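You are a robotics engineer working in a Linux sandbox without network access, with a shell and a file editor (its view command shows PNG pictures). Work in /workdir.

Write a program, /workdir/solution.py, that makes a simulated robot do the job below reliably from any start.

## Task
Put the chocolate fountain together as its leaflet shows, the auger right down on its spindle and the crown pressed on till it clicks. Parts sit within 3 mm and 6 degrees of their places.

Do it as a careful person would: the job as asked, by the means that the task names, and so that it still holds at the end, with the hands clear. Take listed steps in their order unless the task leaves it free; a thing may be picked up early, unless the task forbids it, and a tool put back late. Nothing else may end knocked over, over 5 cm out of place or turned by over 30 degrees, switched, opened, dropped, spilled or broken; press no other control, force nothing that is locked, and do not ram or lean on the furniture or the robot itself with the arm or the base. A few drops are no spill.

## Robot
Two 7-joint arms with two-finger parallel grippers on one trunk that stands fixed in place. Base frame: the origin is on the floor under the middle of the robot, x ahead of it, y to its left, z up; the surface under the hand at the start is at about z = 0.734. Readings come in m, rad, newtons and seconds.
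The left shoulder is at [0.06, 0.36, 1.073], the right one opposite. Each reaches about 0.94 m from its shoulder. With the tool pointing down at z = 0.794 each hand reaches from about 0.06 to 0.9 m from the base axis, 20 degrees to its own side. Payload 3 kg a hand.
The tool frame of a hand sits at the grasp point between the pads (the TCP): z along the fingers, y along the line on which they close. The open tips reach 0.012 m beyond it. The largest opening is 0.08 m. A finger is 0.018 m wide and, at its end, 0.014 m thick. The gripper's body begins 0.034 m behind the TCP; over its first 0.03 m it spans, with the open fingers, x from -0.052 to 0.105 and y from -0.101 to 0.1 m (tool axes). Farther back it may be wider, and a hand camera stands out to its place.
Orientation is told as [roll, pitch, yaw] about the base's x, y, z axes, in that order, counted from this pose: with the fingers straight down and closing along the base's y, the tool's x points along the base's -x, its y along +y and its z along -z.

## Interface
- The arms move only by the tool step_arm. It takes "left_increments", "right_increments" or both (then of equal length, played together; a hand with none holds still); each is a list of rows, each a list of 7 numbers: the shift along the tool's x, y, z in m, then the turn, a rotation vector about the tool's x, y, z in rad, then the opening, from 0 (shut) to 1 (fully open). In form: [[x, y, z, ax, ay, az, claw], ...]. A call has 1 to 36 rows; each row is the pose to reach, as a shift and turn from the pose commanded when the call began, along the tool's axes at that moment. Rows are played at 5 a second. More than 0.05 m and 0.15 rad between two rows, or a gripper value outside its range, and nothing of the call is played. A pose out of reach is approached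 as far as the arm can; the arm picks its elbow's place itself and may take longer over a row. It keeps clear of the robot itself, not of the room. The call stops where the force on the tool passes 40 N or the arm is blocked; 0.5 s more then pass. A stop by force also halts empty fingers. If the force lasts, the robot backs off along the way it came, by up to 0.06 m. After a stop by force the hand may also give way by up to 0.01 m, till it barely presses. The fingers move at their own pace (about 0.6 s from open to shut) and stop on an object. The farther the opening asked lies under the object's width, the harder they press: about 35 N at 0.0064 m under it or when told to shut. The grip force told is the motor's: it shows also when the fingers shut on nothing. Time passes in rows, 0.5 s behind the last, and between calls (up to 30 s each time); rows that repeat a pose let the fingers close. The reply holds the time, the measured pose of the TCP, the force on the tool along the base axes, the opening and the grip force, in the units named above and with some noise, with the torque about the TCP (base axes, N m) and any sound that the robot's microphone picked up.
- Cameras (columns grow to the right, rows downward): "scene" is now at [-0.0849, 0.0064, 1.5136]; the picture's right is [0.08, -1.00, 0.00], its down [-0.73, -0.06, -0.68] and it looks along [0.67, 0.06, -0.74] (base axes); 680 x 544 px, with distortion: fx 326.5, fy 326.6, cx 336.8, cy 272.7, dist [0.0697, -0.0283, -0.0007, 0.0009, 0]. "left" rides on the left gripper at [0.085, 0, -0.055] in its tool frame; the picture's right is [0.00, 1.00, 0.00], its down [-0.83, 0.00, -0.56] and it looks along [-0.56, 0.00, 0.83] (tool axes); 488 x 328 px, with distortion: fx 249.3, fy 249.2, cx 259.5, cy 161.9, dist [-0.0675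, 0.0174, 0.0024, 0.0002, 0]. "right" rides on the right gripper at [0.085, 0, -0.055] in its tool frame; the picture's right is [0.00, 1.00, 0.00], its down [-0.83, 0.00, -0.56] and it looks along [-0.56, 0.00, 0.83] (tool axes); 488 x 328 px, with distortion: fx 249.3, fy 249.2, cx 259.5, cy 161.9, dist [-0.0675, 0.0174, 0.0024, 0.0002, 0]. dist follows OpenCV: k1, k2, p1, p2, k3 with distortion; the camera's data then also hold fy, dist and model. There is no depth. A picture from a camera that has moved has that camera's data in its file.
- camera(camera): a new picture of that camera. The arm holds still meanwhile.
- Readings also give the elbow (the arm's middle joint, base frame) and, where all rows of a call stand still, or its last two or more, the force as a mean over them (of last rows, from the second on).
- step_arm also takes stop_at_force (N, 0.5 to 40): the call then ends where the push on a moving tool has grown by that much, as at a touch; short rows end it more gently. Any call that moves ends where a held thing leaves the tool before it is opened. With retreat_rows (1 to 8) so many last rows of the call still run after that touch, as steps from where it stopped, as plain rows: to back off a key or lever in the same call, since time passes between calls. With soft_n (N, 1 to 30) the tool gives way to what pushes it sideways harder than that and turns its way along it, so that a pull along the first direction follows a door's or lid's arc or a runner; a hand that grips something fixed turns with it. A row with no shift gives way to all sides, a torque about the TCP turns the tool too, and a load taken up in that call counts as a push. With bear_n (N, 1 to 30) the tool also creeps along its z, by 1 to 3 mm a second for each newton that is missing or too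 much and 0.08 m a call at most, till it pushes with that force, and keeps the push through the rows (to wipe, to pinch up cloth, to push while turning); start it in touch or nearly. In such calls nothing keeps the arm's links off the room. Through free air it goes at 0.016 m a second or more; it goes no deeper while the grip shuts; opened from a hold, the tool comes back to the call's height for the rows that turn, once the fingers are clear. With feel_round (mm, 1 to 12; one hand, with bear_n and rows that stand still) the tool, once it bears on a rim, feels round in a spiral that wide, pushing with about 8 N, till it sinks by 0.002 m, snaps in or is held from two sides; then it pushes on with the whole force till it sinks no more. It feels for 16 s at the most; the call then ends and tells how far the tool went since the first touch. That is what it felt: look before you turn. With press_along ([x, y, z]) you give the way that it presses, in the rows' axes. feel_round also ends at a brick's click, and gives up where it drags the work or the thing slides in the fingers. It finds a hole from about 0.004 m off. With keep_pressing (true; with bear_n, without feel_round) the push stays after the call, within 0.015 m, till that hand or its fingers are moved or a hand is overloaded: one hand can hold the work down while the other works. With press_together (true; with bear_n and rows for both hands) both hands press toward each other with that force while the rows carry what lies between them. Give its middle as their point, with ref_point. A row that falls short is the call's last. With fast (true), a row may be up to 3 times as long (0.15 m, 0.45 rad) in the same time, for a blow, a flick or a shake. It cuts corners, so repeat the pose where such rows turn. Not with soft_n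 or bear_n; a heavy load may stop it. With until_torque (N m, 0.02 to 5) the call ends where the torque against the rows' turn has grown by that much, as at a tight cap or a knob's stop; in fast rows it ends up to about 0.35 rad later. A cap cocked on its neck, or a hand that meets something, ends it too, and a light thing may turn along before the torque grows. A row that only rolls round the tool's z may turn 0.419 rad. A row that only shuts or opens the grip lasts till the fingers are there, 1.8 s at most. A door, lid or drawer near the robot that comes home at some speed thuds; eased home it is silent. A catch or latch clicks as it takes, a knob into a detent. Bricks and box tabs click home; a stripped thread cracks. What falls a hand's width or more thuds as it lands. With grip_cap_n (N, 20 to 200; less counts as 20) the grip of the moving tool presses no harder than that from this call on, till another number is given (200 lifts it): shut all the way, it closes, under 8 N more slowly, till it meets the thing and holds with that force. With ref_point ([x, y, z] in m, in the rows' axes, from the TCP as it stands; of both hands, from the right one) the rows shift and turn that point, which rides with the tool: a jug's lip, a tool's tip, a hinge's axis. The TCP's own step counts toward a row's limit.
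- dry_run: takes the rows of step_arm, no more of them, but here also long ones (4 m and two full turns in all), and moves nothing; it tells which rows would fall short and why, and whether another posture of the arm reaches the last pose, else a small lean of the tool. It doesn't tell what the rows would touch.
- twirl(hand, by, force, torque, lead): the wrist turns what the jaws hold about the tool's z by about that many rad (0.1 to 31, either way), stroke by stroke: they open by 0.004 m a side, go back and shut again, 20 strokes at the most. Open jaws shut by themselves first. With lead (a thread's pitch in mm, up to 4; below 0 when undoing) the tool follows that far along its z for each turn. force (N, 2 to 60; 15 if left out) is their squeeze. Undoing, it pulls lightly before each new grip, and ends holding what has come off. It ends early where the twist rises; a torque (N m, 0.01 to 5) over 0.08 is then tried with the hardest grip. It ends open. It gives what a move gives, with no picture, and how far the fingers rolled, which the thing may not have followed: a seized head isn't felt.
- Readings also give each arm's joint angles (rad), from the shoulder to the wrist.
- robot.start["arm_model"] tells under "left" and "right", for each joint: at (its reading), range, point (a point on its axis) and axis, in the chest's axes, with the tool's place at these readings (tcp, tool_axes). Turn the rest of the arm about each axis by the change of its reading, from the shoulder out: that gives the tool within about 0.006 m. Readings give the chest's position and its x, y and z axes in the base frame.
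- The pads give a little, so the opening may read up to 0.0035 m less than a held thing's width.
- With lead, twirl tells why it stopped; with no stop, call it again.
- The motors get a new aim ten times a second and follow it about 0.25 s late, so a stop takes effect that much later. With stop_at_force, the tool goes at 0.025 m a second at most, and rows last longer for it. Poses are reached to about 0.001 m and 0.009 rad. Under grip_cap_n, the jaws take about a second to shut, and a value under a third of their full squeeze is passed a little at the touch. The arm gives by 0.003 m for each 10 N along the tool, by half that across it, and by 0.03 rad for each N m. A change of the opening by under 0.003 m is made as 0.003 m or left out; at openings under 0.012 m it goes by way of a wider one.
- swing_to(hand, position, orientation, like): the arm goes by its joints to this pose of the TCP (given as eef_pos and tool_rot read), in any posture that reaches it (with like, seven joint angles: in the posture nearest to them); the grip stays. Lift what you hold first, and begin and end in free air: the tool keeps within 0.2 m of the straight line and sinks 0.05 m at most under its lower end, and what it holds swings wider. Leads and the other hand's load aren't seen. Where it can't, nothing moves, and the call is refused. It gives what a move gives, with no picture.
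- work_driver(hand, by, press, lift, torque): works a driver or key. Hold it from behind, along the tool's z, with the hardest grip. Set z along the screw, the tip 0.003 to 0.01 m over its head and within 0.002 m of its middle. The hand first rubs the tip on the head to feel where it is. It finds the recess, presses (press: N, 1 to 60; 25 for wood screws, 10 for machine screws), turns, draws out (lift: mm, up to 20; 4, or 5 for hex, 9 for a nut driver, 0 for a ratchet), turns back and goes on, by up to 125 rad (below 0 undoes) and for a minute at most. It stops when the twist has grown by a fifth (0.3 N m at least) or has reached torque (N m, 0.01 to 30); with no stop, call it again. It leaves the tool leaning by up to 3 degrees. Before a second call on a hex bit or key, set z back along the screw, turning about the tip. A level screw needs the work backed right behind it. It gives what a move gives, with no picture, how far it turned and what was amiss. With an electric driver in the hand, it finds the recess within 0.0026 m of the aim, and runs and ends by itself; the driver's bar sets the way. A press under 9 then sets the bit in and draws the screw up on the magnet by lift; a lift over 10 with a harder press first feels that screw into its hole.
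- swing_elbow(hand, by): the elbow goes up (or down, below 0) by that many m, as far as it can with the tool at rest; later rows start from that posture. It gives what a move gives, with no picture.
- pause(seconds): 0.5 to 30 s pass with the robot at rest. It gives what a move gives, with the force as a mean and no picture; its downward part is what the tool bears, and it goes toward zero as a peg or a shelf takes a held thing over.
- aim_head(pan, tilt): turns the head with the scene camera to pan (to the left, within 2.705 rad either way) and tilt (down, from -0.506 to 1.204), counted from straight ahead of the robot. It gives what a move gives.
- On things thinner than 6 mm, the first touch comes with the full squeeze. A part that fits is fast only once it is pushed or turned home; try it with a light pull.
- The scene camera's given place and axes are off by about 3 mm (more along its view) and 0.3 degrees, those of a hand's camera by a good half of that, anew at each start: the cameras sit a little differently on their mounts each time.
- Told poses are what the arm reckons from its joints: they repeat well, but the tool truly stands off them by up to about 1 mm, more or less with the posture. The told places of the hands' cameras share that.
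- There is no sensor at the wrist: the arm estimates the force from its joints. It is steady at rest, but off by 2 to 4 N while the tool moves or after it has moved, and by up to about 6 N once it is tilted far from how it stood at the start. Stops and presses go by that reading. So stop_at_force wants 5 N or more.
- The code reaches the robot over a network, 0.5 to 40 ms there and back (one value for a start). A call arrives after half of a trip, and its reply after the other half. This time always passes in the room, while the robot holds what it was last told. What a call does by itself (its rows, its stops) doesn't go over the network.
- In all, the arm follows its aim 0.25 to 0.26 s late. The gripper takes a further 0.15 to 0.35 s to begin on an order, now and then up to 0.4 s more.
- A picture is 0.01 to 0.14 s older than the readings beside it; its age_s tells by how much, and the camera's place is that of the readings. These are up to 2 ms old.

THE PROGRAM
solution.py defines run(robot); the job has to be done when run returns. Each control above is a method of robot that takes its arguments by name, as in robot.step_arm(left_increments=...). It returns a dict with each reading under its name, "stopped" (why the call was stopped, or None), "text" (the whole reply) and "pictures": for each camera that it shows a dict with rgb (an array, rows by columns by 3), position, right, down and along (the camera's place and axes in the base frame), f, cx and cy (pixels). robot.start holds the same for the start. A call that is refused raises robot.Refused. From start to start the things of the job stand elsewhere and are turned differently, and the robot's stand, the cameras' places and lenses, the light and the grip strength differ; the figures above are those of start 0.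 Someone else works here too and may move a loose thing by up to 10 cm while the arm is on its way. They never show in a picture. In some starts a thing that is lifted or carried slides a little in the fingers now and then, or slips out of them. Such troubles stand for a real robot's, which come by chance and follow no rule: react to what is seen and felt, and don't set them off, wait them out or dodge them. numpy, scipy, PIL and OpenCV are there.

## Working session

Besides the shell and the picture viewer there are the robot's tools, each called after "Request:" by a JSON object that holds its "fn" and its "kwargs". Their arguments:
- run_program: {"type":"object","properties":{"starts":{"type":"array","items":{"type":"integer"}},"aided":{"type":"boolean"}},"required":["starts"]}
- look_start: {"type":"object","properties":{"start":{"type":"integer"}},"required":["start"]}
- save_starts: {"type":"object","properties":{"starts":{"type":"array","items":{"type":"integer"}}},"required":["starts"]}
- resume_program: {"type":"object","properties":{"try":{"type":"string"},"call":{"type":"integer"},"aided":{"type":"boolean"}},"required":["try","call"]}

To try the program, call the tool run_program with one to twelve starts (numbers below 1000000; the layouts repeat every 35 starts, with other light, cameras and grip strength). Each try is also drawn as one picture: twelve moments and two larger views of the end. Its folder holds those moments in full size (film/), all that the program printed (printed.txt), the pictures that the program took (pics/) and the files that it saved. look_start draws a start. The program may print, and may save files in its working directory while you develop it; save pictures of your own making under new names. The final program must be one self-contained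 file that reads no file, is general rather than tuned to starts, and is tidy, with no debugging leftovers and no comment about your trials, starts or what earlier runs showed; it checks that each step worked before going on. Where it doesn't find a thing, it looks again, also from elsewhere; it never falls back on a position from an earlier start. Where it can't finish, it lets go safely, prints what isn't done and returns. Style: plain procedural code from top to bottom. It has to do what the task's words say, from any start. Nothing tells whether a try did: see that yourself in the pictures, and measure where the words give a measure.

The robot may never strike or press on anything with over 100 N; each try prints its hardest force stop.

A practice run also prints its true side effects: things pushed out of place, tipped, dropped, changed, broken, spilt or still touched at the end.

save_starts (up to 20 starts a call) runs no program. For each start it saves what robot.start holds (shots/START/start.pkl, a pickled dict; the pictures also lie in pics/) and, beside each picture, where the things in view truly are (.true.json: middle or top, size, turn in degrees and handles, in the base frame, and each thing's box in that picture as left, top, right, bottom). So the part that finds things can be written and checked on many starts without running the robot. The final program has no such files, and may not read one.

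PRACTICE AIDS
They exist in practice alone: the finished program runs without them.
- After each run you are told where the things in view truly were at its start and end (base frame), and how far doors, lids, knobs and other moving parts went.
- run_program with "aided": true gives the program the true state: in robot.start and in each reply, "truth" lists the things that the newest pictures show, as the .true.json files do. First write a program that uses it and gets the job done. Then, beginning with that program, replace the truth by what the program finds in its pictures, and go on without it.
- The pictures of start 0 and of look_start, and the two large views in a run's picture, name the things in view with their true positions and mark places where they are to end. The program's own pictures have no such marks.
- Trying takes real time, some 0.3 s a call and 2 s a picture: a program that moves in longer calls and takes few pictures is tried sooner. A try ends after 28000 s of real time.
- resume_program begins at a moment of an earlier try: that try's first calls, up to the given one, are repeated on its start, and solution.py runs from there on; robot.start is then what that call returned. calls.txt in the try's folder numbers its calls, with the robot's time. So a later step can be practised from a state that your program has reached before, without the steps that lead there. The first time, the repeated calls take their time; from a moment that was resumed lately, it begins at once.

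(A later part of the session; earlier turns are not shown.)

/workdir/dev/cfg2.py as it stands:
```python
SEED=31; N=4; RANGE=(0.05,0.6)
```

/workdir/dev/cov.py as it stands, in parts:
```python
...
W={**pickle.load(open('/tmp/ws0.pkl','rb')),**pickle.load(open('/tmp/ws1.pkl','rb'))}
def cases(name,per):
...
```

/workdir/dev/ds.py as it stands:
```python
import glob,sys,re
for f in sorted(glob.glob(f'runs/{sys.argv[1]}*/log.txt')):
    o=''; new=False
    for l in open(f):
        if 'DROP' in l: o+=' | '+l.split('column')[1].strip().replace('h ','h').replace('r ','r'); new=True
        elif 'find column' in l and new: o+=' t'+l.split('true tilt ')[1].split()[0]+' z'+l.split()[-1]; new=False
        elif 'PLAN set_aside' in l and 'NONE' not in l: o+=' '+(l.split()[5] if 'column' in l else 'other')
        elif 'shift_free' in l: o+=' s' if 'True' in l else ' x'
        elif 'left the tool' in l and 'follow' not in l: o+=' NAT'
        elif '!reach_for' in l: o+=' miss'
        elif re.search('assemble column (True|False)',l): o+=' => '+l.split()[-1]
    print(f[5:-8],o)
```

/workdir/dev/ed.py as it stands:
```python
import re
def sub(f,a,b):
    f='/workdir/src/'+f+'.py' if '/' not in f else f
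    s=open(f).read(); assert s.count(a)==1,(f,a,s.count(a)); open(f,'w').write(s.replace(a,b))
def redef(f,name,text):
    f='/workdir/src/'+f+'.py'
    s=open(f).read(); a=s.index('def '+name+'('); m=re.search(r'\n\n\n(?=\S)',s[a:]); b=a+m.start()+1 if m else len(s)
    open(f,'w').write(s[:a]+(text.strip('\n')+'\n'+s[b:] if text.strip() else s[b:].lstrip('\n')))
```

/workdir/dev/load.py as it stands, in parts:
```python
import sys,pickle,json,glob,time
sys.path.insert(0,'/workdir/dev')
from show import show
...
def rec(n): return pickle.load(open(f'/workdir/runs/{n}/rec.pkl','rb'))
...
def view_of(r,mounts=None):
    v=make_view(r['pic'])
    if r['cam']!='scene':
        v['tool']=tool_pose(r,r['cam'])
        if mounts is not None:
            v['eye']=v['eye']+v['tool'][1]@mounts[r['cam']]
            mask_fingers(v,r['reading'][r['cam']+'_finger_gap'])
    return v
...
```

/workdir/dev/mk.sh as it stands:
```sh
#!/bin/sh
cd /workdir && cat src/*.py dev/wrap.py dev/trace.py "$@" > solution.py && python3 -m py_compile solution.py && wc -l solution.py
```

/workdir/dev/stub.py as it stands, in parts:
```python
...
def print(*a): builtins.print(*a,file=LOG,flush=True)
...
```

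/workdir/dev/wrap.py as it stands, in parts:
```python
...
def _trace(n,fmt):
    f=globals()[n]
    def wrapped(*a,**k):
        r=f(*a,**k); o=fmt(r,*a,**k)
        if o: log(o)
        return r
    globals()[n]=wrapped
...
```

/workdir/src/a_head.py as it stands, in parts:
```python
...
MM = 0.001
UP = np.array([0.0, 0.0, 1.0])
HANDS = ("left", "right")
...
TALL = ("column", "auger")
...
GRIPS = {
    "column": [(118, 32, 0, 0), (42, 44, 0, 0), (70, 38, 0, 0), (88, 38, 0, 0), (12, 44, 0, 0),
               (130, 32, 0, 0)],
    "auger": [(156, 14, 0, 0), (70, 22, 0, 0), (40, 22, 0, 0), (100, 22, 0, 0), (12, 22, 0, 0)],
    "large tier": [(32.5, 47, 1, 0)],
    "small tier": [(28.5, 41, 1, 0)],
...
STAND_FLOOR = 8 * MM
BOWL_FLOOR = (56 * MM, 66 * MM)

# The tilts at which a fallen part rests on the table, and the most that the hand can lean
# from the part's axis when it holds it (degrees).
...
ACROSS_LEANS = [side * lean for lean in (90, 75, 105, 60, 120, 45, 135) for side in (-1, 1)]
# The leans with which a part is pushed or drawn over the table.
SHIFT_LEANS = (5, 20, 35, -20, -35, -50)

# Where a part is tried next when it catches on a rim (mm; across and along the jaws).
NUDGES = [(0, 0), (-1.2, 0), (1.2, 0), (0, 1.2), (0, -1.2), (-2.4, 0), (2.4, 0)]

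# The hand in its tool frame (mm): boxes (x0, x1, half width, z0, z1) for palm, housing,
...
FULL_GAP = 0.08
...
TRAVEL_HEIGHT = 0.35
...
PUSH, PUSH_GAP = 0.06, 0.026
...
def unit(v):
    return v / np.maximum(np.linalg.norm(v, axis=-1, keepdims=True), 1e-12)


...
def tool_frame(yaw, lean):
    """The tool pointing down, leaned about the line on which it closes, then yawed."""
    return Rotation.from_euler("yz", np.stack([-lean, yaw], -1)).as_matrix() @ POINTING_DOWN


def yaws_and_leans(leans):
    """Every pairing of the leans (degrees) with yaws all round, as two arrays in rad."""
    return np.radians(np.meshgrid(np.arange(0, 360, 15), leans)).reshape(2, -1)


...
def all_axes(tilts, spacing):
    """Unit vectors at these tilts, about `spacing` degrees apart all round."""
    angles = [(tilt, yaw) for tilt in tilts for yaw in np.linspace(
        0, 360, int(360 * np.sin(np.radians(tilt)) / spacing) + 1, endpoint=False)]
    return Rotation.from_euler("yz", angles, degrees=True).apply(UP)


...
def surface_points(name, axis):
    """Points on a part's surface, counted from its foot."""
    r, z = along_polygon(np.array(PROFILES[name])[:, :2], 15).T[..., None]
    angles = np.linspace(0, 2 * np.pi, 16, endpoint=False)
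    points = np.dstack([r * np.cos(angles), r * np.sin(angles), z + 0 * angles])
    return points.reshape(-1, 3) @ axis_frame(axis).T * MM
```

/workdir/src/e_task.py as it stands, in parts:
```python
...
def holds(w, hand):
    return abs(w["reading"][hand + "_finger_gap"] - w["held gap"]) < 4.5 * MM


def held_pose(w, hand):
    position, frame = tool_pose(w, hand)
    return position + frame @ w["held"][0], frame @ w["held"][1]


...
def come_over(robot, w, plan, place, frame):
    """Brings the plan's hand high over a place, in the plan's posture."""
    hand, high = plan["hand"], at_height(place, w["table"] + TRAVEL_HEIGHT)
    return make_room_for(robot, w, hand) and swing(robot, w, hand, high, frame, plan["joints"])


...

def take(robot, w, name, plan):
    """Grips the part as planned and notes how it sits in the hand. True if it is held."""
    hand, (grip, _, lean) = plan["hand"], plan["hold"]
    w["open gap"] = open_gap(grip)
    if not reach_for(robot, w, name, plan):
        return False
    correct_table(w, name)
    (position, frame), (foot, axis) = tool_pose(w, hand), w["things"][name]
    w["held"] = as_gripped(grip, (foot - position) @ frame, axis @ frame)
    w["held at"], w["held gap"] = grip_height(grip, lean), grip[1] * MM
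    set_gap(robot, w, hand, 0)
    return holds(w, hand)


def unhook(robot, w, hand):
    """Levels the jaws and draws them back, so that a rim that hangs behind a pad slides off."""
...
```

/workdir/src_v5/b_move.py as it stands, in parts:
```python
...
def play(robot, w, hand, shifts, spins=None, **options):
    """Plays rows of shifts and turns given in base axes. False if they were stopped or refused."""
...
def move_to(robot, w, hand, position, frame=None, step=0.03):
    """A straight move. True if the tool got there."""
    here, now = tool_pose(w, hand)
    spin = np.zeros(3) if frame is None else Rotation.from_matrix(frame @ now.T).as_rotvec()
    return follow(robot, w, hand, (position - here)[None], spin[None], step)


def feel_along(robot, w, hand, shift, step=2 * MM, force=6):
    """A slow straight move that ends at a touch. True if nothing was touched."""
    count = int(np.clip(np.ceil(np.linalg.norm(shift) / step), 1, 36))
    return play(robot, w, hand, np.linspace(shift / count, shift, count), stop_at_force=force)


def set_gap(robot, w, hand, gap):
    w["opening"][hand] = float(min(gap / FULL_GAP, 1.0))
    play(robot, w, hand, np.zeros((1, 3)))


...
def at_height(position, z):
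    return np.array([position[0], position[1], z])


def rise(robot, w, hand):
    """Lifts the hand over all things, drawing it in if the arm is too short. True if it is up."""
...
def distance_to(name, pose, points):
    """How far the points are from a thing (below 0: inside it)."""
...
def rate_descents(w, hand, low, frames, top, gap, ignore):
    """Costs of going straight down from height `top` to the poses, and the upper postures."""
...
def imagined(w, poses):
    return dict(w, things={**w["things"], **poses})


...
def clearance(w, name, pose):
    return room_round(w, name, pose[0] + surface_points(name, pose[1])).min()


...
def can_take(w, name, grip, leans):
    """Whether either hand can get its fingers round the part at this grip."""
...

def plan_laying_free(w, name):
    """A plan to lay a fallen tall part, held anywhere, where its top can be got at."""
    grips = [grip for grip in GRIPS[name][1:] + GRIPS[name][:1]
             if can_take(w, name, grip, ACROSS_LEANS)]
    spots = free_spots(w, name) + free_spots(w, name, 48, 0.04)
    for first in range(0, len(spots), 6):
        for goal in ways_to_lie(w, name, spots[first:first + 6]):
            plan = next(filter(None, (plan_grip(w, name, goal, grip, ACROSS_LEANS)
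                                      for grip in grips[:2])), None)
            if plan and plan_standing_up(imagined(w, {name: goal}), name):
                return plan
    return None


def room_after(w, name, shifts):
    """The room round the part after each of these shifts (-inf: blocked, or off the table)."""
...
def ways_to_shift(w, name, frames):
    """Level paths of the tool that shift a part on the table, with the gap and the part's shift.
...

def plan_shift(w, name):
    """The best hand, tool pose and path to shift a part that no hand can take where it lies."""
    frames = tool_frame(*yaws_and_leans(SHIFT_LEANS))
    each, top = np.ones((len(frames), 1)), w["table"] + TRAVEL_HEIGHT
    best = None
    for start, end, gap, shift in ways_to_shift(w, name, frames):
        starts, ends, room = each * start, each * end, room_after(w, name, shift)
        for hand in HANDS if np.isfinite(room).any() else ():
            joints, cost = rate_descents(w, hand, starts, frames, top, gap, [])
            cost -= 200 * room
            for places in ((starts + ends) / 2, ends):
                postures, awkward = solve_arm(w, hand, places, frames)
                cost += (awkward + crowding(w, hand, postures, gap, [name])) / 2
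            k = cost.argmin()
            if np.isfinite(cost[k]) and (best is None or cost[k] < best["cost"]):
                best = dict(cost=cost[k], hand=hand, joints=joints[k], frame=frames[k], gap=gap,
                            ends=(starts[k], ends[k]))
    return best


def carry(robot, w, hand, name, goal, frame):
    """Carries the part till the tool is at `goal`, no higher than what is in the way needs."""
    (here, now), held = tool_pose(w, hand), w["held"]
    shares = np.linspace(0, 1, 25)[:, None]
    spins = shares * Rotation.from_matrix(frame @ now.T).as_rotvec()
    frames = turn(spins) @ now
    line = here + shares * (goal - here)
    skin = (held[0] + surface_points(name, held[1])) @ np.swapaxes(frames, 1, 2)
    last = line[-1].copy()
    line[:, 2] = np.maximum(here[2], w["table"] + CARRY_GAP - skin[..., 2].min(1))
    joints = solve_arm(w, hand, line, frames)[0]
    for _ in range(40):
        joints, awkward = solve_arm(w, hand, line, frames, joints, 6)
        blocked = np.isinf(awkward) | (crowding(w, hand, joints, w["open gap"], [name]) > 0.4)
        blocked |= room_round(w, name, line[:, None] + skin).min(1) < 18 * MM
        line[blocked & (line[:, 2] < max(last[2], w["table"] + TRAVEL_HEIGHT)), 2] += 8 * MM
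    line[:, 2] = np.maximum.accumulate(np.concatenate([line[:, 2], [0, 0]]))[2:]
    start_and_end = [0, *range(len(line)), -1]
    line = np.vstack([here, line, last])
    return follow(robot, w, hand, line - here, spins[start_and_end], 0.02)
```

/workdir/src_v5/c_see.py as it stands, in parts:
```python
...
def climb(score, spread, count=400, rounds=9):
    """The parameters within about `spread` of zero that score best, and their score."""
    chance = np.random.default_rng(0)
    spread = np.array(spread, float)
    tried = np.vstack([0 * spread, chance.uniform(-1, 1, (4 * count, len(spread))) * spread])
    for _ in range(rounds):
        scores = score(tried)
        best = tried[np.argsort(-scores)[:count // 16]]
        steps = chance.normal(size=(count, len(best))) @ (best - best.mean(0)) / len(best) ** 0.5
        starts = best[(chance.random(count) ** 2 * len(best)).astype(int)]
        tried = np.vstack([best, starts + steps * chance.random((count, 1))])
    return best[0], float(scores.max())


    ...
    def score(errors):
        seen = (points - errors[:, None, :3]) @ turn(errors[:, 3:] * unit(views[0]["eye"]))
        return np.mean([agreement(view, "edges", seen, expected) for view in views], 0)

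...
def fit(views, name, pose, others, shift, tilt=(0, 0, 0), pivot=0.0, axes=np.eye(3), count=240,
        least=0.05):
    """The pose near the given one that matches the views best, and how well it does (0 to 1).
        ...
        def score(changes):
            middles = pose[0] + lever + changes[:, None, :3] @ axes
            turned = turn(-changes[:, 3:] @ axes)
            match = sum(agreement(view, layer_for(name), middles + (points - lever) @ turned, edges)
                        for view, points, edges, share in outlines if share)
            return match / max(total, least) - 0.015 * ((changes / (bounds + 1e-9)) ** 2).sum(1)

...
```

View /tmp/a.png

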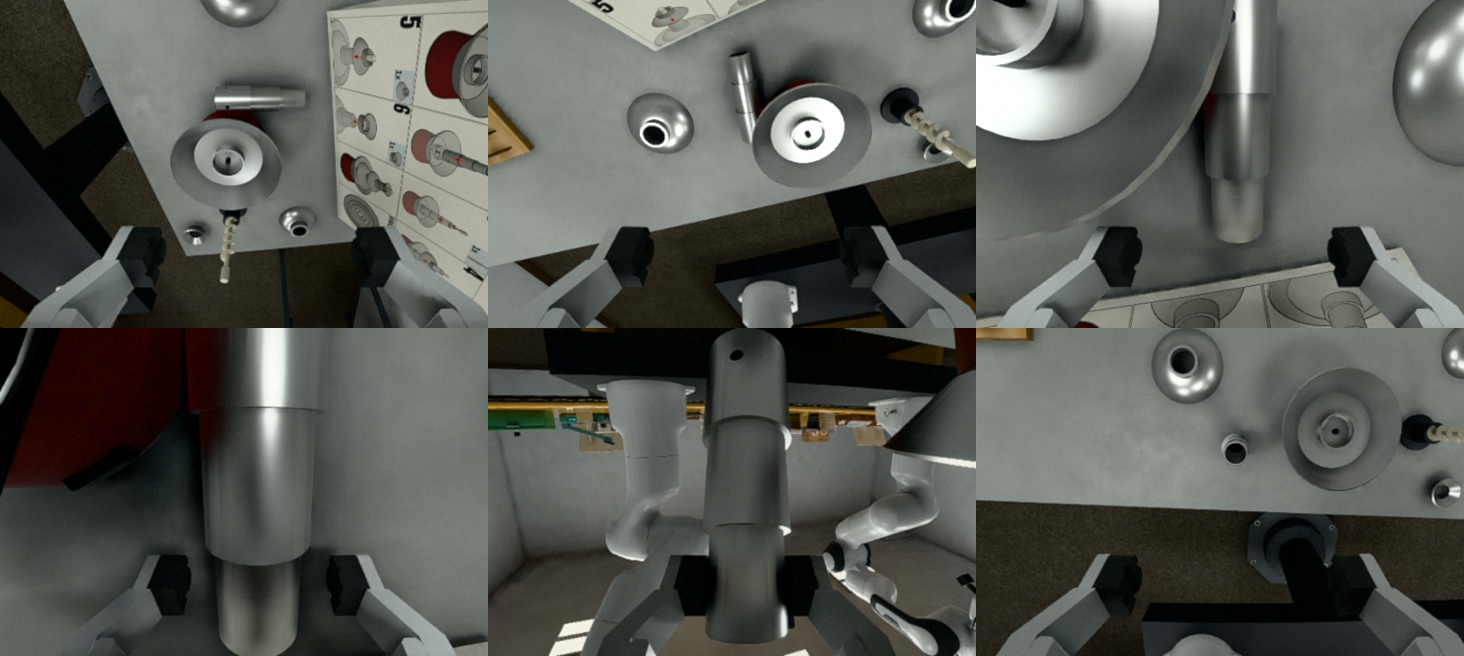

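```bash
cd /workdir && cat > /tmp/e.py <<'E'
import sys; sys.path.insert(0,'/workdir/dev')
from ed import *
sub('c_see','        scores = score(tried)\n','        scores = np.concatenate([score(tried[k:k + 1000]) for k in range(0, len(tried), 1000)])\n')
sub('e_task','''def take(robot, w, name, plan):''','''def draw_from_under_bowl(robot, w, hand, name):
    """Draws the held part outward if it lies on the table under the bowl's rim."""
    foot, axis = held_pose(w, hand)
    skin = foot + surface_points(name, axis) - w["things"]["base"][0]
    nearest = min(skin * [1, 1, 0], key=np.linalg.norm)
    missing = BOWL_RADIUS + 6 * MM - np.linalg.norm(nearest)
    if missing > 0 and skin[:, 2].min() < 0.03:
        feel_along(robot, w, hand, missing * unit(nearest) + 3 * MM * UP, 4 * MM, 10)


def take(robot, w, name, plan):''')
sub('e_task','''    set_gap(robot, w, hand, 0)
    return holds(w, hand)
''','''    set_gap(robot, w, hand, 0)
    if holds(w, hand):
        draw_from_under_bowl(robot, w, hand, name)
    return holds(w, hand)
''')
sub('a_head','BOWL_FLOOR = (56 * MM, 66 * MM)\n','BOWL_FLOOR = (56 * MM, 66 * MM)\nBOWL_RADIUS = 87 * MM\n')
sub('b_move','''def plan_laying_free(w, name):
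    """A plan to lay a fallen tall part, held anywhere, where its top can be got at."""
    grips = [grip for grip in GRIPS[name][1:] + GRIPS[name][:1]
             if can_take(w, name, grip, ACROSS_LEANS)]
''','''def grips_across(w, name):
    """The grips at which a hand can take a lying tall part, the one at its top last."""
    return [grip for grip in GRIPS[name][1:] + GRIPS[name][:1]
            if can_take(w, name, grip, ACROSS_LEANS)]


def plan_laying_free(w, name):
    """A plan to lay a fallen tall part, held anywhere, where its top can be got at."""
    grips = grips_across(w, name)
''')
sub('b_move','''def carry(robot, w, hand, name, goal, frame):''','''def plan_drag(w, name):
    """A plan to drag a lying tall part lengthwise, under shut fingertips, till it can be taken."""
    foot, axis = w["things"][name]
    if name not in TALL or abs(axis[2]) > 0.1 or foot[2] > w["table"] + 0.04:
        return None
    tops = [foot + height * MM * axis + (width / 2 + 20) * MM * UP
            for height, width, *_ in GRIPS[name][1:]]
    for shift in np.outer(DRAGS, axis * [1, 1, 0]):
        if np.isfinite(room_after(w, name, shift)):
            if grips_across(imagined(w, {name: (foot + 0.8 * shift, axis)}), name):
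                plan = best_shift(w, name, tool_frame(*yaws_and_leans([0])),
                                  [(top, top + shift, 0, shift) for top in tops])
                if plan:
                    return plan
    return None


def carry(robot, w, hand, name, goal, frame):''')
sub('b_move','''def plan_shift(w, name):
    """The best hand, tool pose and path to shift a part that no hand can take where it lies."""
    frames = tool_frame(*yaws_and_leans(SHIFT_LEANS))
    each, top = np.ones((len(frames), 1)), w["table"] + TRAVEL_HEIGHT
    best = None
    for start, end, gap, shift in ways_to_shift(w, name, frames):''','''def best_shift(w, name, frames, ways):
    """The best hand, tool pose and path among these to shift a part on the table."""
    each, top = np.ones((len(frames), 1)), w["table"] + TRAVEL_HEIGHT
    best = None
    for start, end, gap, shift in ways:''')
sub('b_move','''def plan_drag(w, name):''','''def plan_shift(w, name):
    frames = tool_frame(*yaws_and_leans(SHIFT_LEANS))
    return best_shift(w, name, frames, ways_to_shift(w, name, frames))


def plan_drag(w, name):''')
sub('a_head','''SHIFT_LEANS = (5, 20, 35, -20, -35, -50)
''','''SHIFT_LEANS = (5, 20, 35, -20, -35, -50)

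# How far a lying tall part may be dragged along its axis, best first.
DRAGS = [side * length for length in (0.03, 0.05, 0.07, 0.09, 0.12, 0.16) for side in (-1, 1)]
''')
E
python3 /tmp/e.py; cat > dev/cov6.py <<'E'
from cov import *
name=sys.argv[2]
if sys.argv[3]=='near':
    for w in W.values():
        b=w['things']['base'][0]; w['things'][name]=(at_height(b+.135*unit((w['things'][name][0]-b)*[1,1,0]),w['table']),UP)
C=cases(name,int(sys.argv[4])); o=[]
for k in range(int(sys.argv[1]),len(C),2):
    r,w=C[k]; tr=''
    for n in range(4):
        if any(can_take(w,name,g,ACROSS_LEANS) for g in GRIPS[name]): tr+='OK'; break
        p=plan_drag(w,name)
        if p: tr+=f"D{(p['ends'][1]-p['ends'][0])@w['things'][name][1]*100:.0f}"; break
        p=plan_shift(w,name)
        if not p: tr+='NONE'; break
        d=unit(p['ends'][1]-p['ends'][0])*PUSH; f,a=w['things'][name]; w=imagined(w,{name:(f+d,a)}); tr+='+' if d@a>0 else '-'
    if tr!='OK': o.append(f'{k}:{tr}')
print(len(C),' '.join(o))
E
time (for i in 0 1; do OMP_NUM_THREADS=1 OPENBLAS_NUM_THREADS=1 python3 dev/cov6.py $i column near 4 & done; wait); python3 dev/crash.py 2>&1 | grep -v "   pic" | tail -3
```

```text
140 0:D-7 34:NONE 36:NONE 46:D-3 54:NONE 68:D7 74:D-5 80:D-5 88:D3 90:D5 94:D-3 102:D-5 108:D3 120:D-3 124:D3 130:D3
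140 9:D-3 13:D-3 21:D3 41:D-3 43:NONE 53:D9 75:NONE 83:D3 89:D3 91:D3 93:D-3 107:NONE 115:D-5 119:D-3 125:D3 127:+D3 129:D3 133:-D-7
 find 0.3 rss 359 ['823064', '4']
 find 0.21 rss 359 ['823064', '4']
out of pictures
real	4m17.013s
user	6m34.529s
sys	0m18.652s
```

```bash
cd /workdir && cat > /tmp/e.py <<'E'
import sys; sys.path.insert(0,'/workdir/dev')
from ed import *
redef('e_task','shift_free','''
def shift_free(robot, w, name):
    """Drags, pushes or draws a part a little way over the table. False if there is no way to."""
    drag = plan_drag(w, name)
    plan = drag or plan_shift(w, name)
    if plan and come_over(robot, w, plan, plan["ends"][0], plan["frame"]):
        hand, (start, end) = plan["hand"], plan["ends"]
        set_gap(robot, w, hand, plan["gap"])
        down = (move_to(robot, w, hand, start + 0.05 * UP)
                and feel_along(robot, w, hand, -0.05 * UP, 4 * MM, 8))
        if down and drag:
            if not feel_along(robot, w, hand, -18 * MM * UP, 1 * MM, 5):
                play(robot, w, hand, np.linspace(0, end - start, 31)[1:], bear_n=5)
        elif down:
            if feel_along(robot, w, hand, end - start, 3 * MM, 10):
                set_gap(robot, w, hand, 0)
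            move_to(robot, w, hand, start, step=0.01)
            set_gap(robot, w, hand, plan["gap"])
        rise(robot, w, hand)
        set_gap(robot, w, hand, FULL_GAP)
    return plan is not None
''')
E
python3 /tmp/e.py
cat >> dev/trace.py <<'E'
_trace('plan_drag',lambda r,w,n:r and f"DRAG {n} {(r['ends'][1]-r['ends'][0])@w['things'][n][1]*100:.0f} at {(r['ends'][0]-w['things'][n][0])@w['things'][n][1]/MM:.0f} from {w['things'][n][0]/MM} {w['things'][n][1]*100}")
E
sed -i "s/        elif 'shift_free' in l/        elif l.startswith('DRAG'): o+=' D'+l.split()[2]+'@'+l.split()[4]\n        elif 'draw_from' in l: o+=' drawstop'\n&/" dev/ds.py
echo 'SEED=31; N=4; RANGE=(0.3,0.6)' > dev/cfg2.py; sh dev/mk.sh dev/cfg2.py dev/drops.py
```

```text
1775 solution.py
```

Request:
{"fn": "run_program", "kwargs": {"starts": [28,4,34,2,1,5,7,12,18,20], "aided": true}}

```text
start 28: the program ran to its end; ended at 588 s after 275 calls; force stops 0; side effects: none; picture: runs/053_start28/film.png
truly, at the start (base frame, m): fountain base middle [0.729, 0.093, 0.777], turned -30.0 degrees; fountain column middle [0.708, 0.336, 0.798], turned 58.0 degrees; fountain auger middle [0.497, 0.016, 0.821], turned -133.0 degrees; large fountain tier middle [0.877, 0.249, 0.747], turned 93.0 degrees; small fountain tier middle [0.597, -0.033, 0.745], turned -153.0 degrees; fountain crown middle [0.446, -0.07, 0.739], turned 136.0 degrees; auger stand middle [0.497, 0.016, 0.751], turned -133.0 degrees; fountain leaflet middle [0.848, -0.181, 0.861], turned -137.0 degrees
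truly, at the end (base frame, m): fountain base middle [0.729, 0.093, 0.777], turned -30.0 degrees; fountain column middle [0.729, 0.093, 0.864], turned 135.0 degrees; fountain auger middle [0.497, 0.016, 0.821], turned -133.0 degrees; large fountain tier middle [0.855, 0.311, 0.747], turned 96.0 degrees; small fountain tier middle [0.597, -0.033, 0.745], turned -153.0 degrees; fountain crown middle [0.446, -0.07, 0.739], turned 136.0 degrees
Not done: these parts are not on the fountain: auger, large tier, small tier, crown

start 4: the program ran to its end; ended at 399 s after 131 calls; force stops 0; side effects: none; picture: runs/053_start4/film.png
truly, at the start (base frame, m): fountain base middle [0.756, 0.153, 0.778], turned -129.0 degrees; fountain column middle [0.787, 0.386, 0.799], turned 69.0 degrees; fountain auger middle [0.579, 0.176, 0.822], turned -132.0 degrees; large fountain tier middle [0.902, 0.328, 0.748], turned 121.0 degrees; small fountain tier middle [0.655, -0.061, 0.746], turned 115.0 degrees; fountain crown middle [0.509, 0.051, 0.74], turned -68.0 degrees; auger stand middle [0.579, 0.176, 0.752], turned -132.0 degrees
truly, at the end (base frame, m): fountain base middle [0.756, 0.153, 0.778], turned -129.0 degrees; fountain column middle [0.914, 0.206, 0.751], turned 31.0 degrees; fountain auger middle [0.579, 0.176, 0.822], turned -132.0 degrees; large fountain tier middle [0.618, 0.064, 0.748], turned -180.0 degrees; small fountain tier middle [0.655, -0.061, 0.746], turned 115.0 degrees; fountain crown middle [0.509, 0.051, 0.74], turned -68.0 degrees
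Not done: these parts are not on the fountain: column, auger, large tier, small tier, crown

start 34: the program ran to its end; ended at 452 s after 224 calls; force stops 0; side effects: none; picture: runs/053_start34/film.png
truly, at the start (base frame, m): fountain base middle [0.609, 0.125, 0.789], turned -72.0 degrees; fountain column middle [0.509, 0.38, 0.81], turned -59.0 degrees; fountain auger middle [0.57, -0.043, 0.833], turned -111.0 degrees; large fountain tier middle [0.67, 0.361, 0.759], turned 89.0 degrees; small fountain tier middle [0.709, -0.113, 0.757], turned -5.0 degrees; fountain crown middle [0.461, -0.106, 0.751], turned 15.0 degrees; auger stand middle [0.57, -0.043, 0.762], turned -111.0 degrees
truly, at the end (base frame, m): fountain base middle [0.609, 0.125, 0.789], turned -72.0 degrees; fountain column middle [0.609, 0.125, 0.876], turned 180.0 degrees; fountain auger middle [0.57, -0.043, 0.833], turned -111.0 degrees; large fountain tier middle [0.67, 0.361, 0.759], turned 89.0 degrees; small fountain tier middle [0.709, -0.113, 0.757], turned -5.0 degrees; fountain crown middle [0.461, -0.106, 0.751], turned 15.0 degrees
Not done: these parts are not on the fountain: auger, large tier, small tier, crown

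start 2: the program ran to its end; ended at 914 s after 329 calls; force stops 0; side effects: none; picture: runs/053_start2/film.png
truly, at the start (base frame, m): fountain base middle [0.661, 0.083, 0.78], turned 60.0 degrees; fountain column middle [0.744, 0.315, 0.801], turned 98.0 degrees; fountain auger middle [0.46, -0.008, 0.824], turned -115.0 degrees; large fountain tier middle [0.894, 0.186, 0.75], turned -44.0 degrees; small fountain tier middle [0.543, -0.15, 0.748], turned 22.0 degrees; fountain crown middle [0.385, -0.074, 0.742], turned 178.0 degrees; auger stand middle [0.46, -0.008, 0.754], turned -115.0 degrees; fountain leaflet middle [0.839, -0.172, 0.864], turned -124.0 degrees
truly, at the end (base frame, m): fountain base middle [0.661, 0.083, 0.78], turned 60.0 degrees; fountain column middle [0.786, 0.093, 0.753], turned 45.0 degrees; fountain auger middle [0.46, -0.008, 0.824], turned -115.0 degrees; large fountain tier middle [0.902, 0.186, 0.75], turned -40.0 degrees; small fountain tier middle [0.543, -0.15, 0.748], turned 22.0 degrees; fountain crown middle [0.385, -0.074, 0.742], turned 178.0 degrees
Not done: these parts are not on the fountain: column, auger, large tier, small tier, crown

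start 1: the program ran to its end; ended at 380 s after 199 calls; force stops 0; side effects: none; picture: runs/053_start1/film.png
truly, at the start (base frame, m): fountain base middle [0.663, 0.092, 0.769], turned -109.0 degrees; fountain column middle [0.597, 0.257, 0.79], turned -123.0 degrees; fountain auger middle [0.585, -0.064, 0.813], turned -117.0 degrees; large fountain tier middle [0.799, 0.329, 0.739], turned -174.0 degrees; small fountain tier middle [0.71, -0.101, 0.737], turned -3.0 degrees; fountain crown middle [0.487, -0.131, 0.731], turned 169.0 degrees; auger stand middle [0.585, -0.064, 0.743], turned -117.0 degrees
truly, at the end (base frame, m): fountain base middle [0.663, 0.092, 0.769], turned -109.0 degrees; fountain column middle [0.663, 0.093, 0.856], turned 171.0 degrees; fountain auger middle [0.585, -0.064, 0.813], turned -117.0 degrees; large fountain tier middle [0.799, 0.329, 0.739], turned -174.0 degrees; small fountain tier middle [0.71, -0.101, 0.737], turned -3.0 degrees; fountain crown middle [0.487, -0.131, 0.731], turned 169.0 degrees
Not done: these parts are not on the fountain: auger, large tier, small tier, crown

start 5: the program ran to its end; ended at 644 s after 278 calls; force stops 0; side effects: none; picture: runs/053_start5/film.png
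truly, at the start (base frame, m): fountain base middle [0.705, 0.084, 0.787], turned 63.0 degrees; fountain column middle [0.588, 0.203, 0.808], turned -147.0 degrees; fountain auger middle [0.479, 0.126, 0.831], turned -131.0 degrees; large fountain tier middle [0.911, 0.332, 0.757], turned -19.0 degrees; small fountain tier middle [0.622, -0.075, 0.755], turned 67.0 degrees; fountain crown middle [0.496, -0.037, 0.749], turned -178.0 degrees; auger stand middle [0.479, 0.126, 0.761], turned -131.0 degrees
truly, at the end (base frame, m): fountain base middle [0.705, 0.084, 0.787], turned 62.0 degrees; fountain column middle [0.705, 0.084, 0.874], turned 108.0 degrees; fountain auger middle [0.479, 0.126, 0.831], turned -131.0 degrees; large fountain tier middle [0.911, 0.332, 0.757], turned -19.0 degrees; small fountain tier middle [0.622, -0.075, 0.755], turned 67.0 degrees; fountain crown middle [0.496, -0.037, 0.749], turned -178.0 degrees
Not done: these parts are not on the fountain: auger, large tier, small tier, crown

start 7: the program ran to its end; ended at 374 s after 89 calls; force stops 0; side effects: fountain column on the floor; picture: runs/053_start7/film.png
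truly, at the start (base frame, m): fountain base middle [0.732, 0.112, 0.77], turned -130.0 degrees; fountain column middle [0.582, 0.196, 0.791], turned -114.0 degrees; fountain auger middle [0.527, 0.006, 0.814], turned -158.0 degrees; large fountain tier middle [0.872, 0.324, 0.74], turned 36.0 degrees; small fountain tier middle [0.689, -0.066, 0.738], turned 63.0 degrees; fountain crown middle [0.642, -0.194, 0.732], turned -97.0 degrees; auger stand middle [0.527, 0.006, 0.744], turned -158.0 degrees
truly, at the end (base frame, m): fountain base middle [0.732, 0.112, 0.77], turned -130.0 degrees; fountain column middle [0.374, 0.308, 0.013], turned -108.0 degrees; fountain auger middle [0.527, 0.006, 0.814], turned -158.0 degrees; large fountain tier middle [0.872, 0.324, 0.74], turned 36.0 degrees; small fountain tier middle [0.689, -0.066, 0.738], turned 63.0 degrees; fountain crown middle [0.642, -0.194, 0.732], turned -97.0 degrees
Not done: these parts are not on the fountain: column, auger, large tier, small tier, crown

start 12: the program ran to its end; ended at 389 s after 93 calls; force stops 0; side effects: fountain column on the floor; picture: runs/053_start12/film.png
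truly, at the start (base frame, m): fountain base middle [0.746, 0.112, 0.781], turned -63.0 degrees; fountain column middle [0.586, 0.054, 0.802], turned 45.0 degrees; fountain auger middle [0.675, -0.079, 0.825], turned -88.0 degrees; large fountain tier middle [0.562, 0.231, 0.751], turned 43.0 degrees; small fountain tier middle [0.828, -0.042, 0.749], turned 37.0 degrees; fountain crown middle [0.761, -0.146, 0.743], turned 169.0 degrees; auger stand middle [0.675, -0.079, 0.754], turned -88.0 degrees
truly, at the end (base frame, m): fountain base middle [0.746, 0.112, 0.781], turned -63.0 degrees; fountain column middle [0.363, 0.028, 0.024], turned -46.0 degrees; fountain auger middle [0.675, -0.079, 0.825], turned -88.0 degrees; large fountain tier middle [0.562, 0.234, 0.751], turned 42.0 degrees; small fountain tier middle [0.828, -0.042, 0.749], turned 37.0 degrees; fountain crown middle [0.761, -0.146, 0.743], turned 169.0 degrees
Not done: these parts are not on the fountain: column, auger, large tier, small tier, crown

start 18: the program ran to its end; ended at 920 s after 334 calls; force stops 0; side effects: none; picture: runs/053_start18/film.png
truly, at the start (base frame, m): fountain base middle [0.703, 0.084, 0.776], turned -131.0 degrees; fountain column middle [0.635, 0.23, 0.797], turned -167.0 degrees; fountain auger middle [0.494, 0.1, 0.82], turned -130.0 degrees; large fountain tier middle [0.815, 0.332, 0.746], turned 9.0 degrees; small fountain tier middle [0.696, -0.111, 0.745], turned -34.0 degrees; fountain crown middle [0.576, -0.171, 0.738], turned -22.0 degrees; fountain leaflet middle [0.909, -0.141, 0.86], turned -123.0 degrees; auger stand middle [0.494, 0.1, 0.75], turned -130.0 degrees
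truly, at the end (base frame, m): fountain base middle [0.703, 0.084, 0.776], turned -131.0 degrees; fountain column middle [0.703, 0.084, 0.863], turned 72.0 degrees; fountain auger middle [0.494, 0.1, 0.82], turned -130.0 degrees; large fountain tier middle [0.815, 0.332, 0.746], turned 9.0 degrees; small fountain tier middle [0.696, -0.111, 0.745], turned -34.0 degrees; fountain crown middle [0.576, -0.171, 0.738], turned -22.0 degrees
Not done: these parts are not on the fountain: auger, large tier, small tier, crown

start 20: the program ran to its end; ended at 1164 s after 344 calls; force stops 0; side effects: fountain column on the floor; picture: runs/053_start20/film.png
truly, at the start (base frame, m): fountain base middle [0.665, 0.036, 0.776], turned -169.0 degrees; fountain column middle [0.69, 0.246, 0.797], turned 113.0 degrees; fountain auger middle [0.475, -0.045, 0.82], turned -94.0 degrees; large fountain tier middle [0.856, 0.157, 0.746], turned -25.0 degrees; small fountain tier middle [0.563, -0.137, 0.744], turned -12.0 degrees; fountain crown middle [0.504, -0.237, 0.738], turned 63.0 degrees; auger stand middle [0.475, -0.045, 0.749], turned -94.0 degrees; fountain leaflet middle [0.877, -0.16, 0.859], turned -132.0 degrees
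truly, at the end (base frame, m): fountain base middle [0.665, 0.036, 0.776], turned -169.0 degrees; fountain column middle [0.469, 0.656, 0.019], turned -148.0 degrees; fountain auger middle [0.475, -0.045, 0.82], turned -94.0 degrees; large fountain tier middle [0.862, 0.156, 0.746], turned -26.0 degrees; small fountain tier middle [0.563, -0.137, 0.744], turned -12.0 degrees; fountain crown middle [0.504, -0.237, 0.738], turned 63.0 degrees
Not done: these parts are not on the fountain: column, auger, large tier, small tier, crown
```

```bash
cd /workdir && cat > dev/t2.py <<'E'
from cov import *
ims=[]
for run,lay,k in(('053_start2','047_start107',-2),('053_start4','047_start109',None),('053_start4','047_start109',-2)):
    R=rec(run)
    if k is None: k=next(i for i,r in enumerate(R) if r['T']['column']['tilt']>80)+1
    r=R[k]; ims.append(r['pic']['rgb'][...,::-1]); w=W[lay]; T=w['table']; c=np.array(r['T']['column']['centre']); v=view_of(r)
    ax=max(all_axes([90],4),key=lambda a:fit([v],'column',(c-.07*a,a),{},(3,3,1),count=48)[1])
    w=imagined(w,{'large tier':(at_height(r['T']['large tier']['centre'],T),UP),'column':(at_height(c-.07*ax,T+.022),ax)}); f=w['things']['column'][0]
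    print(run,f,ax,'clear',round(clearance(w,'column',(f,ax)),3),'to tier',distance_to('large tier',w['things']['large tier'],f+surface_points('column',ax)).min().round(3))
    print('  ',[(d,bool(np.isfinite(room_after(w,'column',d*ax))),len(grips_across(imagined(w,{'column':(f+.8*d*ax,ax)}),'column'))) for d in(-.2,-.16,-.09,-.05,.05,.09,.16,.2)])
    tops=[f+h*MM*ax+(wd/2+20)*MM*UP for h,wd,*_ in GRIPS['column'][1:]]; F=tool_frame(*yaws_and_leans([0]))
    print('  ',[[int(np.isfinite(rate_descents(w,h,np.tile(t,(len(F),1)),F,T+.35,0,[])[1]).sum()) for h in HANDS] for t in tops])
cv2.imwrite('/tmp/a.png',np.hstack(ims))
E
python3 dev/t2.py
```

```text
053_start2 [0.74 0.14 0.75] [ 0.68 -0.74  0.  ] clear 0.01 to tier 0.068
   [(-0.2, True, 3), (-0.16, True, 2), (-0.09, True, 0), (-0.05, True, 0), (0.05, False, 0), (0.09, False, 0), (0.16, False, 0), (0.2, False, 0)]
   [[6, 0], [5, 0], [0, 0], [0, 0], [0, 0]]
053_start4 [0.84 0.28 0.74] [ 0.89 -0.46  0.  ] clear -0.001 to tier -0.001
   [(-0.2, True, 3), (-0.16, True, 2), (-0.09, True, 0), (-0.05, True, 0), (0.05, True, 0), (0.09, False, 0), (0.16, False, 0), (0.2, False, 0)]
   [[0, 0], [0, 0], [0, 0], [0, 0], [0, 0]]
053_start4 [0.96 0.15 0.74] [-0.6  0.8  0. ] clear 0.031 to tier 0.243
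   [(-0.2, False, 0), (-0.16, False, 0), (-0.09, False, 0), (-0.05, False, 0), (0.05, True, 0), (0.09, True, 2), (0.16, True, 4), (0.2, True, 5)]
   [[0, 0], [0, 0], [0, 0], [0, 0], [0, 0]]
```

View /tmp/a.png

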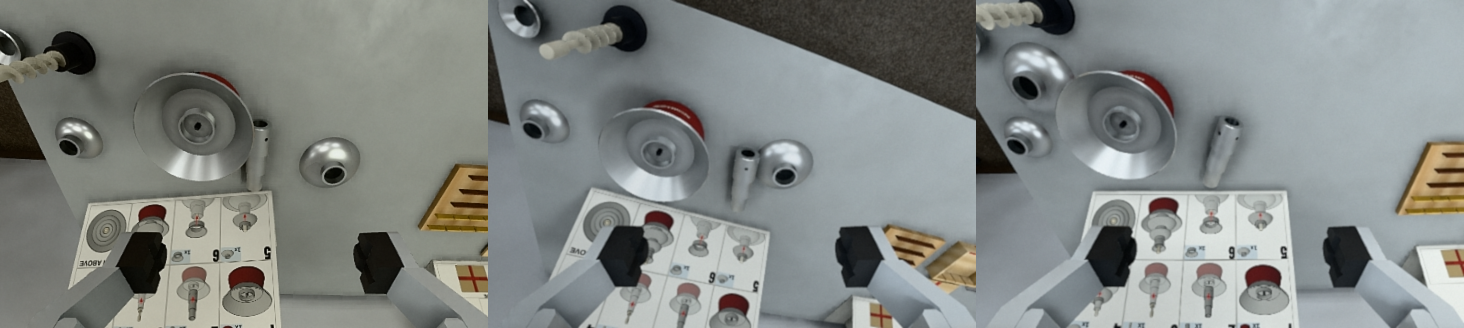

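```bash
cd /workdir && cat > /tmp/e.py <<'E'
import sys; sys.path.insert(0,'/workdir/dev')
from ed import *
sub('a_head','DRAGS = [side * length for length in (0.03, 0.05, 0.07, 0.09, 0.12, 0.16) for side in (-1, 1)]','DRAGS = [side * length * MM for length in range(30, 180, 20) for side in (-1, 1)]')
redef('b_move','plan_drag','''
def plan_drag(w, name):
    """A plan to drag a lying tall part lengthwise, under shut fingertips, till it can be taken.

    The hand leans as little as it can, or the part would roll out from under it.
    """
    foot, axis = w["things"][name]
    if name not in TALL or abs(axis[2]) > 0.1 or foot[2] > w["table"] + 0.04:
        return None
    tops = [foot + height * MM * axis + (width / 2 + 21) * MM * UP
            for height, width, *_ in GRIPS[name][1:]]
    for shift in np.outer(DRAGS, axis * [1, 1, 0]):
        after = imagined(w, {name: (foot + 0.85 * shift, axis)})
        if np.isfinite(room_after(w, name, shift)) and grips_across(after, name):
            for leans in ([0], [6, -6], [12, -12]):
                plan = best_shift(w, name, tool_frame(*yaws_and_leans(leans)),
                                  [(top, top + shift, 0, shift) for top in tops])
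                if plan:
                    return plan
    return None
''')
E
python3 /tmp/e.py; cat > dev/t3.py <<'E'
from cov import *
for lay,f,a in(('047_start107',[.738,.145],[.68,-.74]),('047_start109',[.84,.28],[.89,-.46])):
    w=W[lay]; w=imagined(w,{'column':(np.array([*f,w['table']+.022]),unit(np.array([*a,0])))}); t=time.time(); p=plan_drag(w,'column')
    print(p and (p['hand'],p['ends'],np.degrees(np.arccos(-p['frame'][2,2])).round()),round(time.time()-t))
E
python3 dev/t3.py; cat src/*.py > solution.py && python3 -m py_compile solution.py && wc -l solution.py && awk 'length>100' solution.py | wc -l; python3 - <<'E'
import ast,re
s=open('/workdir/solution.py').read(); names=[]
for n in ast.parse(s).body:
    if isinstance(n,ast.FunctionDef): names.append(n.name)
    elif isinstance(n,ast.Assign): names+=[x.id for x in ast.walk(n.targets[0]) if isinstance(x,ast.Name)]
print([n for n in names if len(re.findall(r'\b'+n+r'\b',s))<2])
E
rm -rf src_v6; cp -r src src_v6; cp solution.py /tmp/solution_v6.py
```

```text
None 22
('left', (array([0.85, 0.27, 0.79]), array([0.74, 0.33, 0.79])), np.float64(12.0)) 8
1696 solution.py
0
['run']
```

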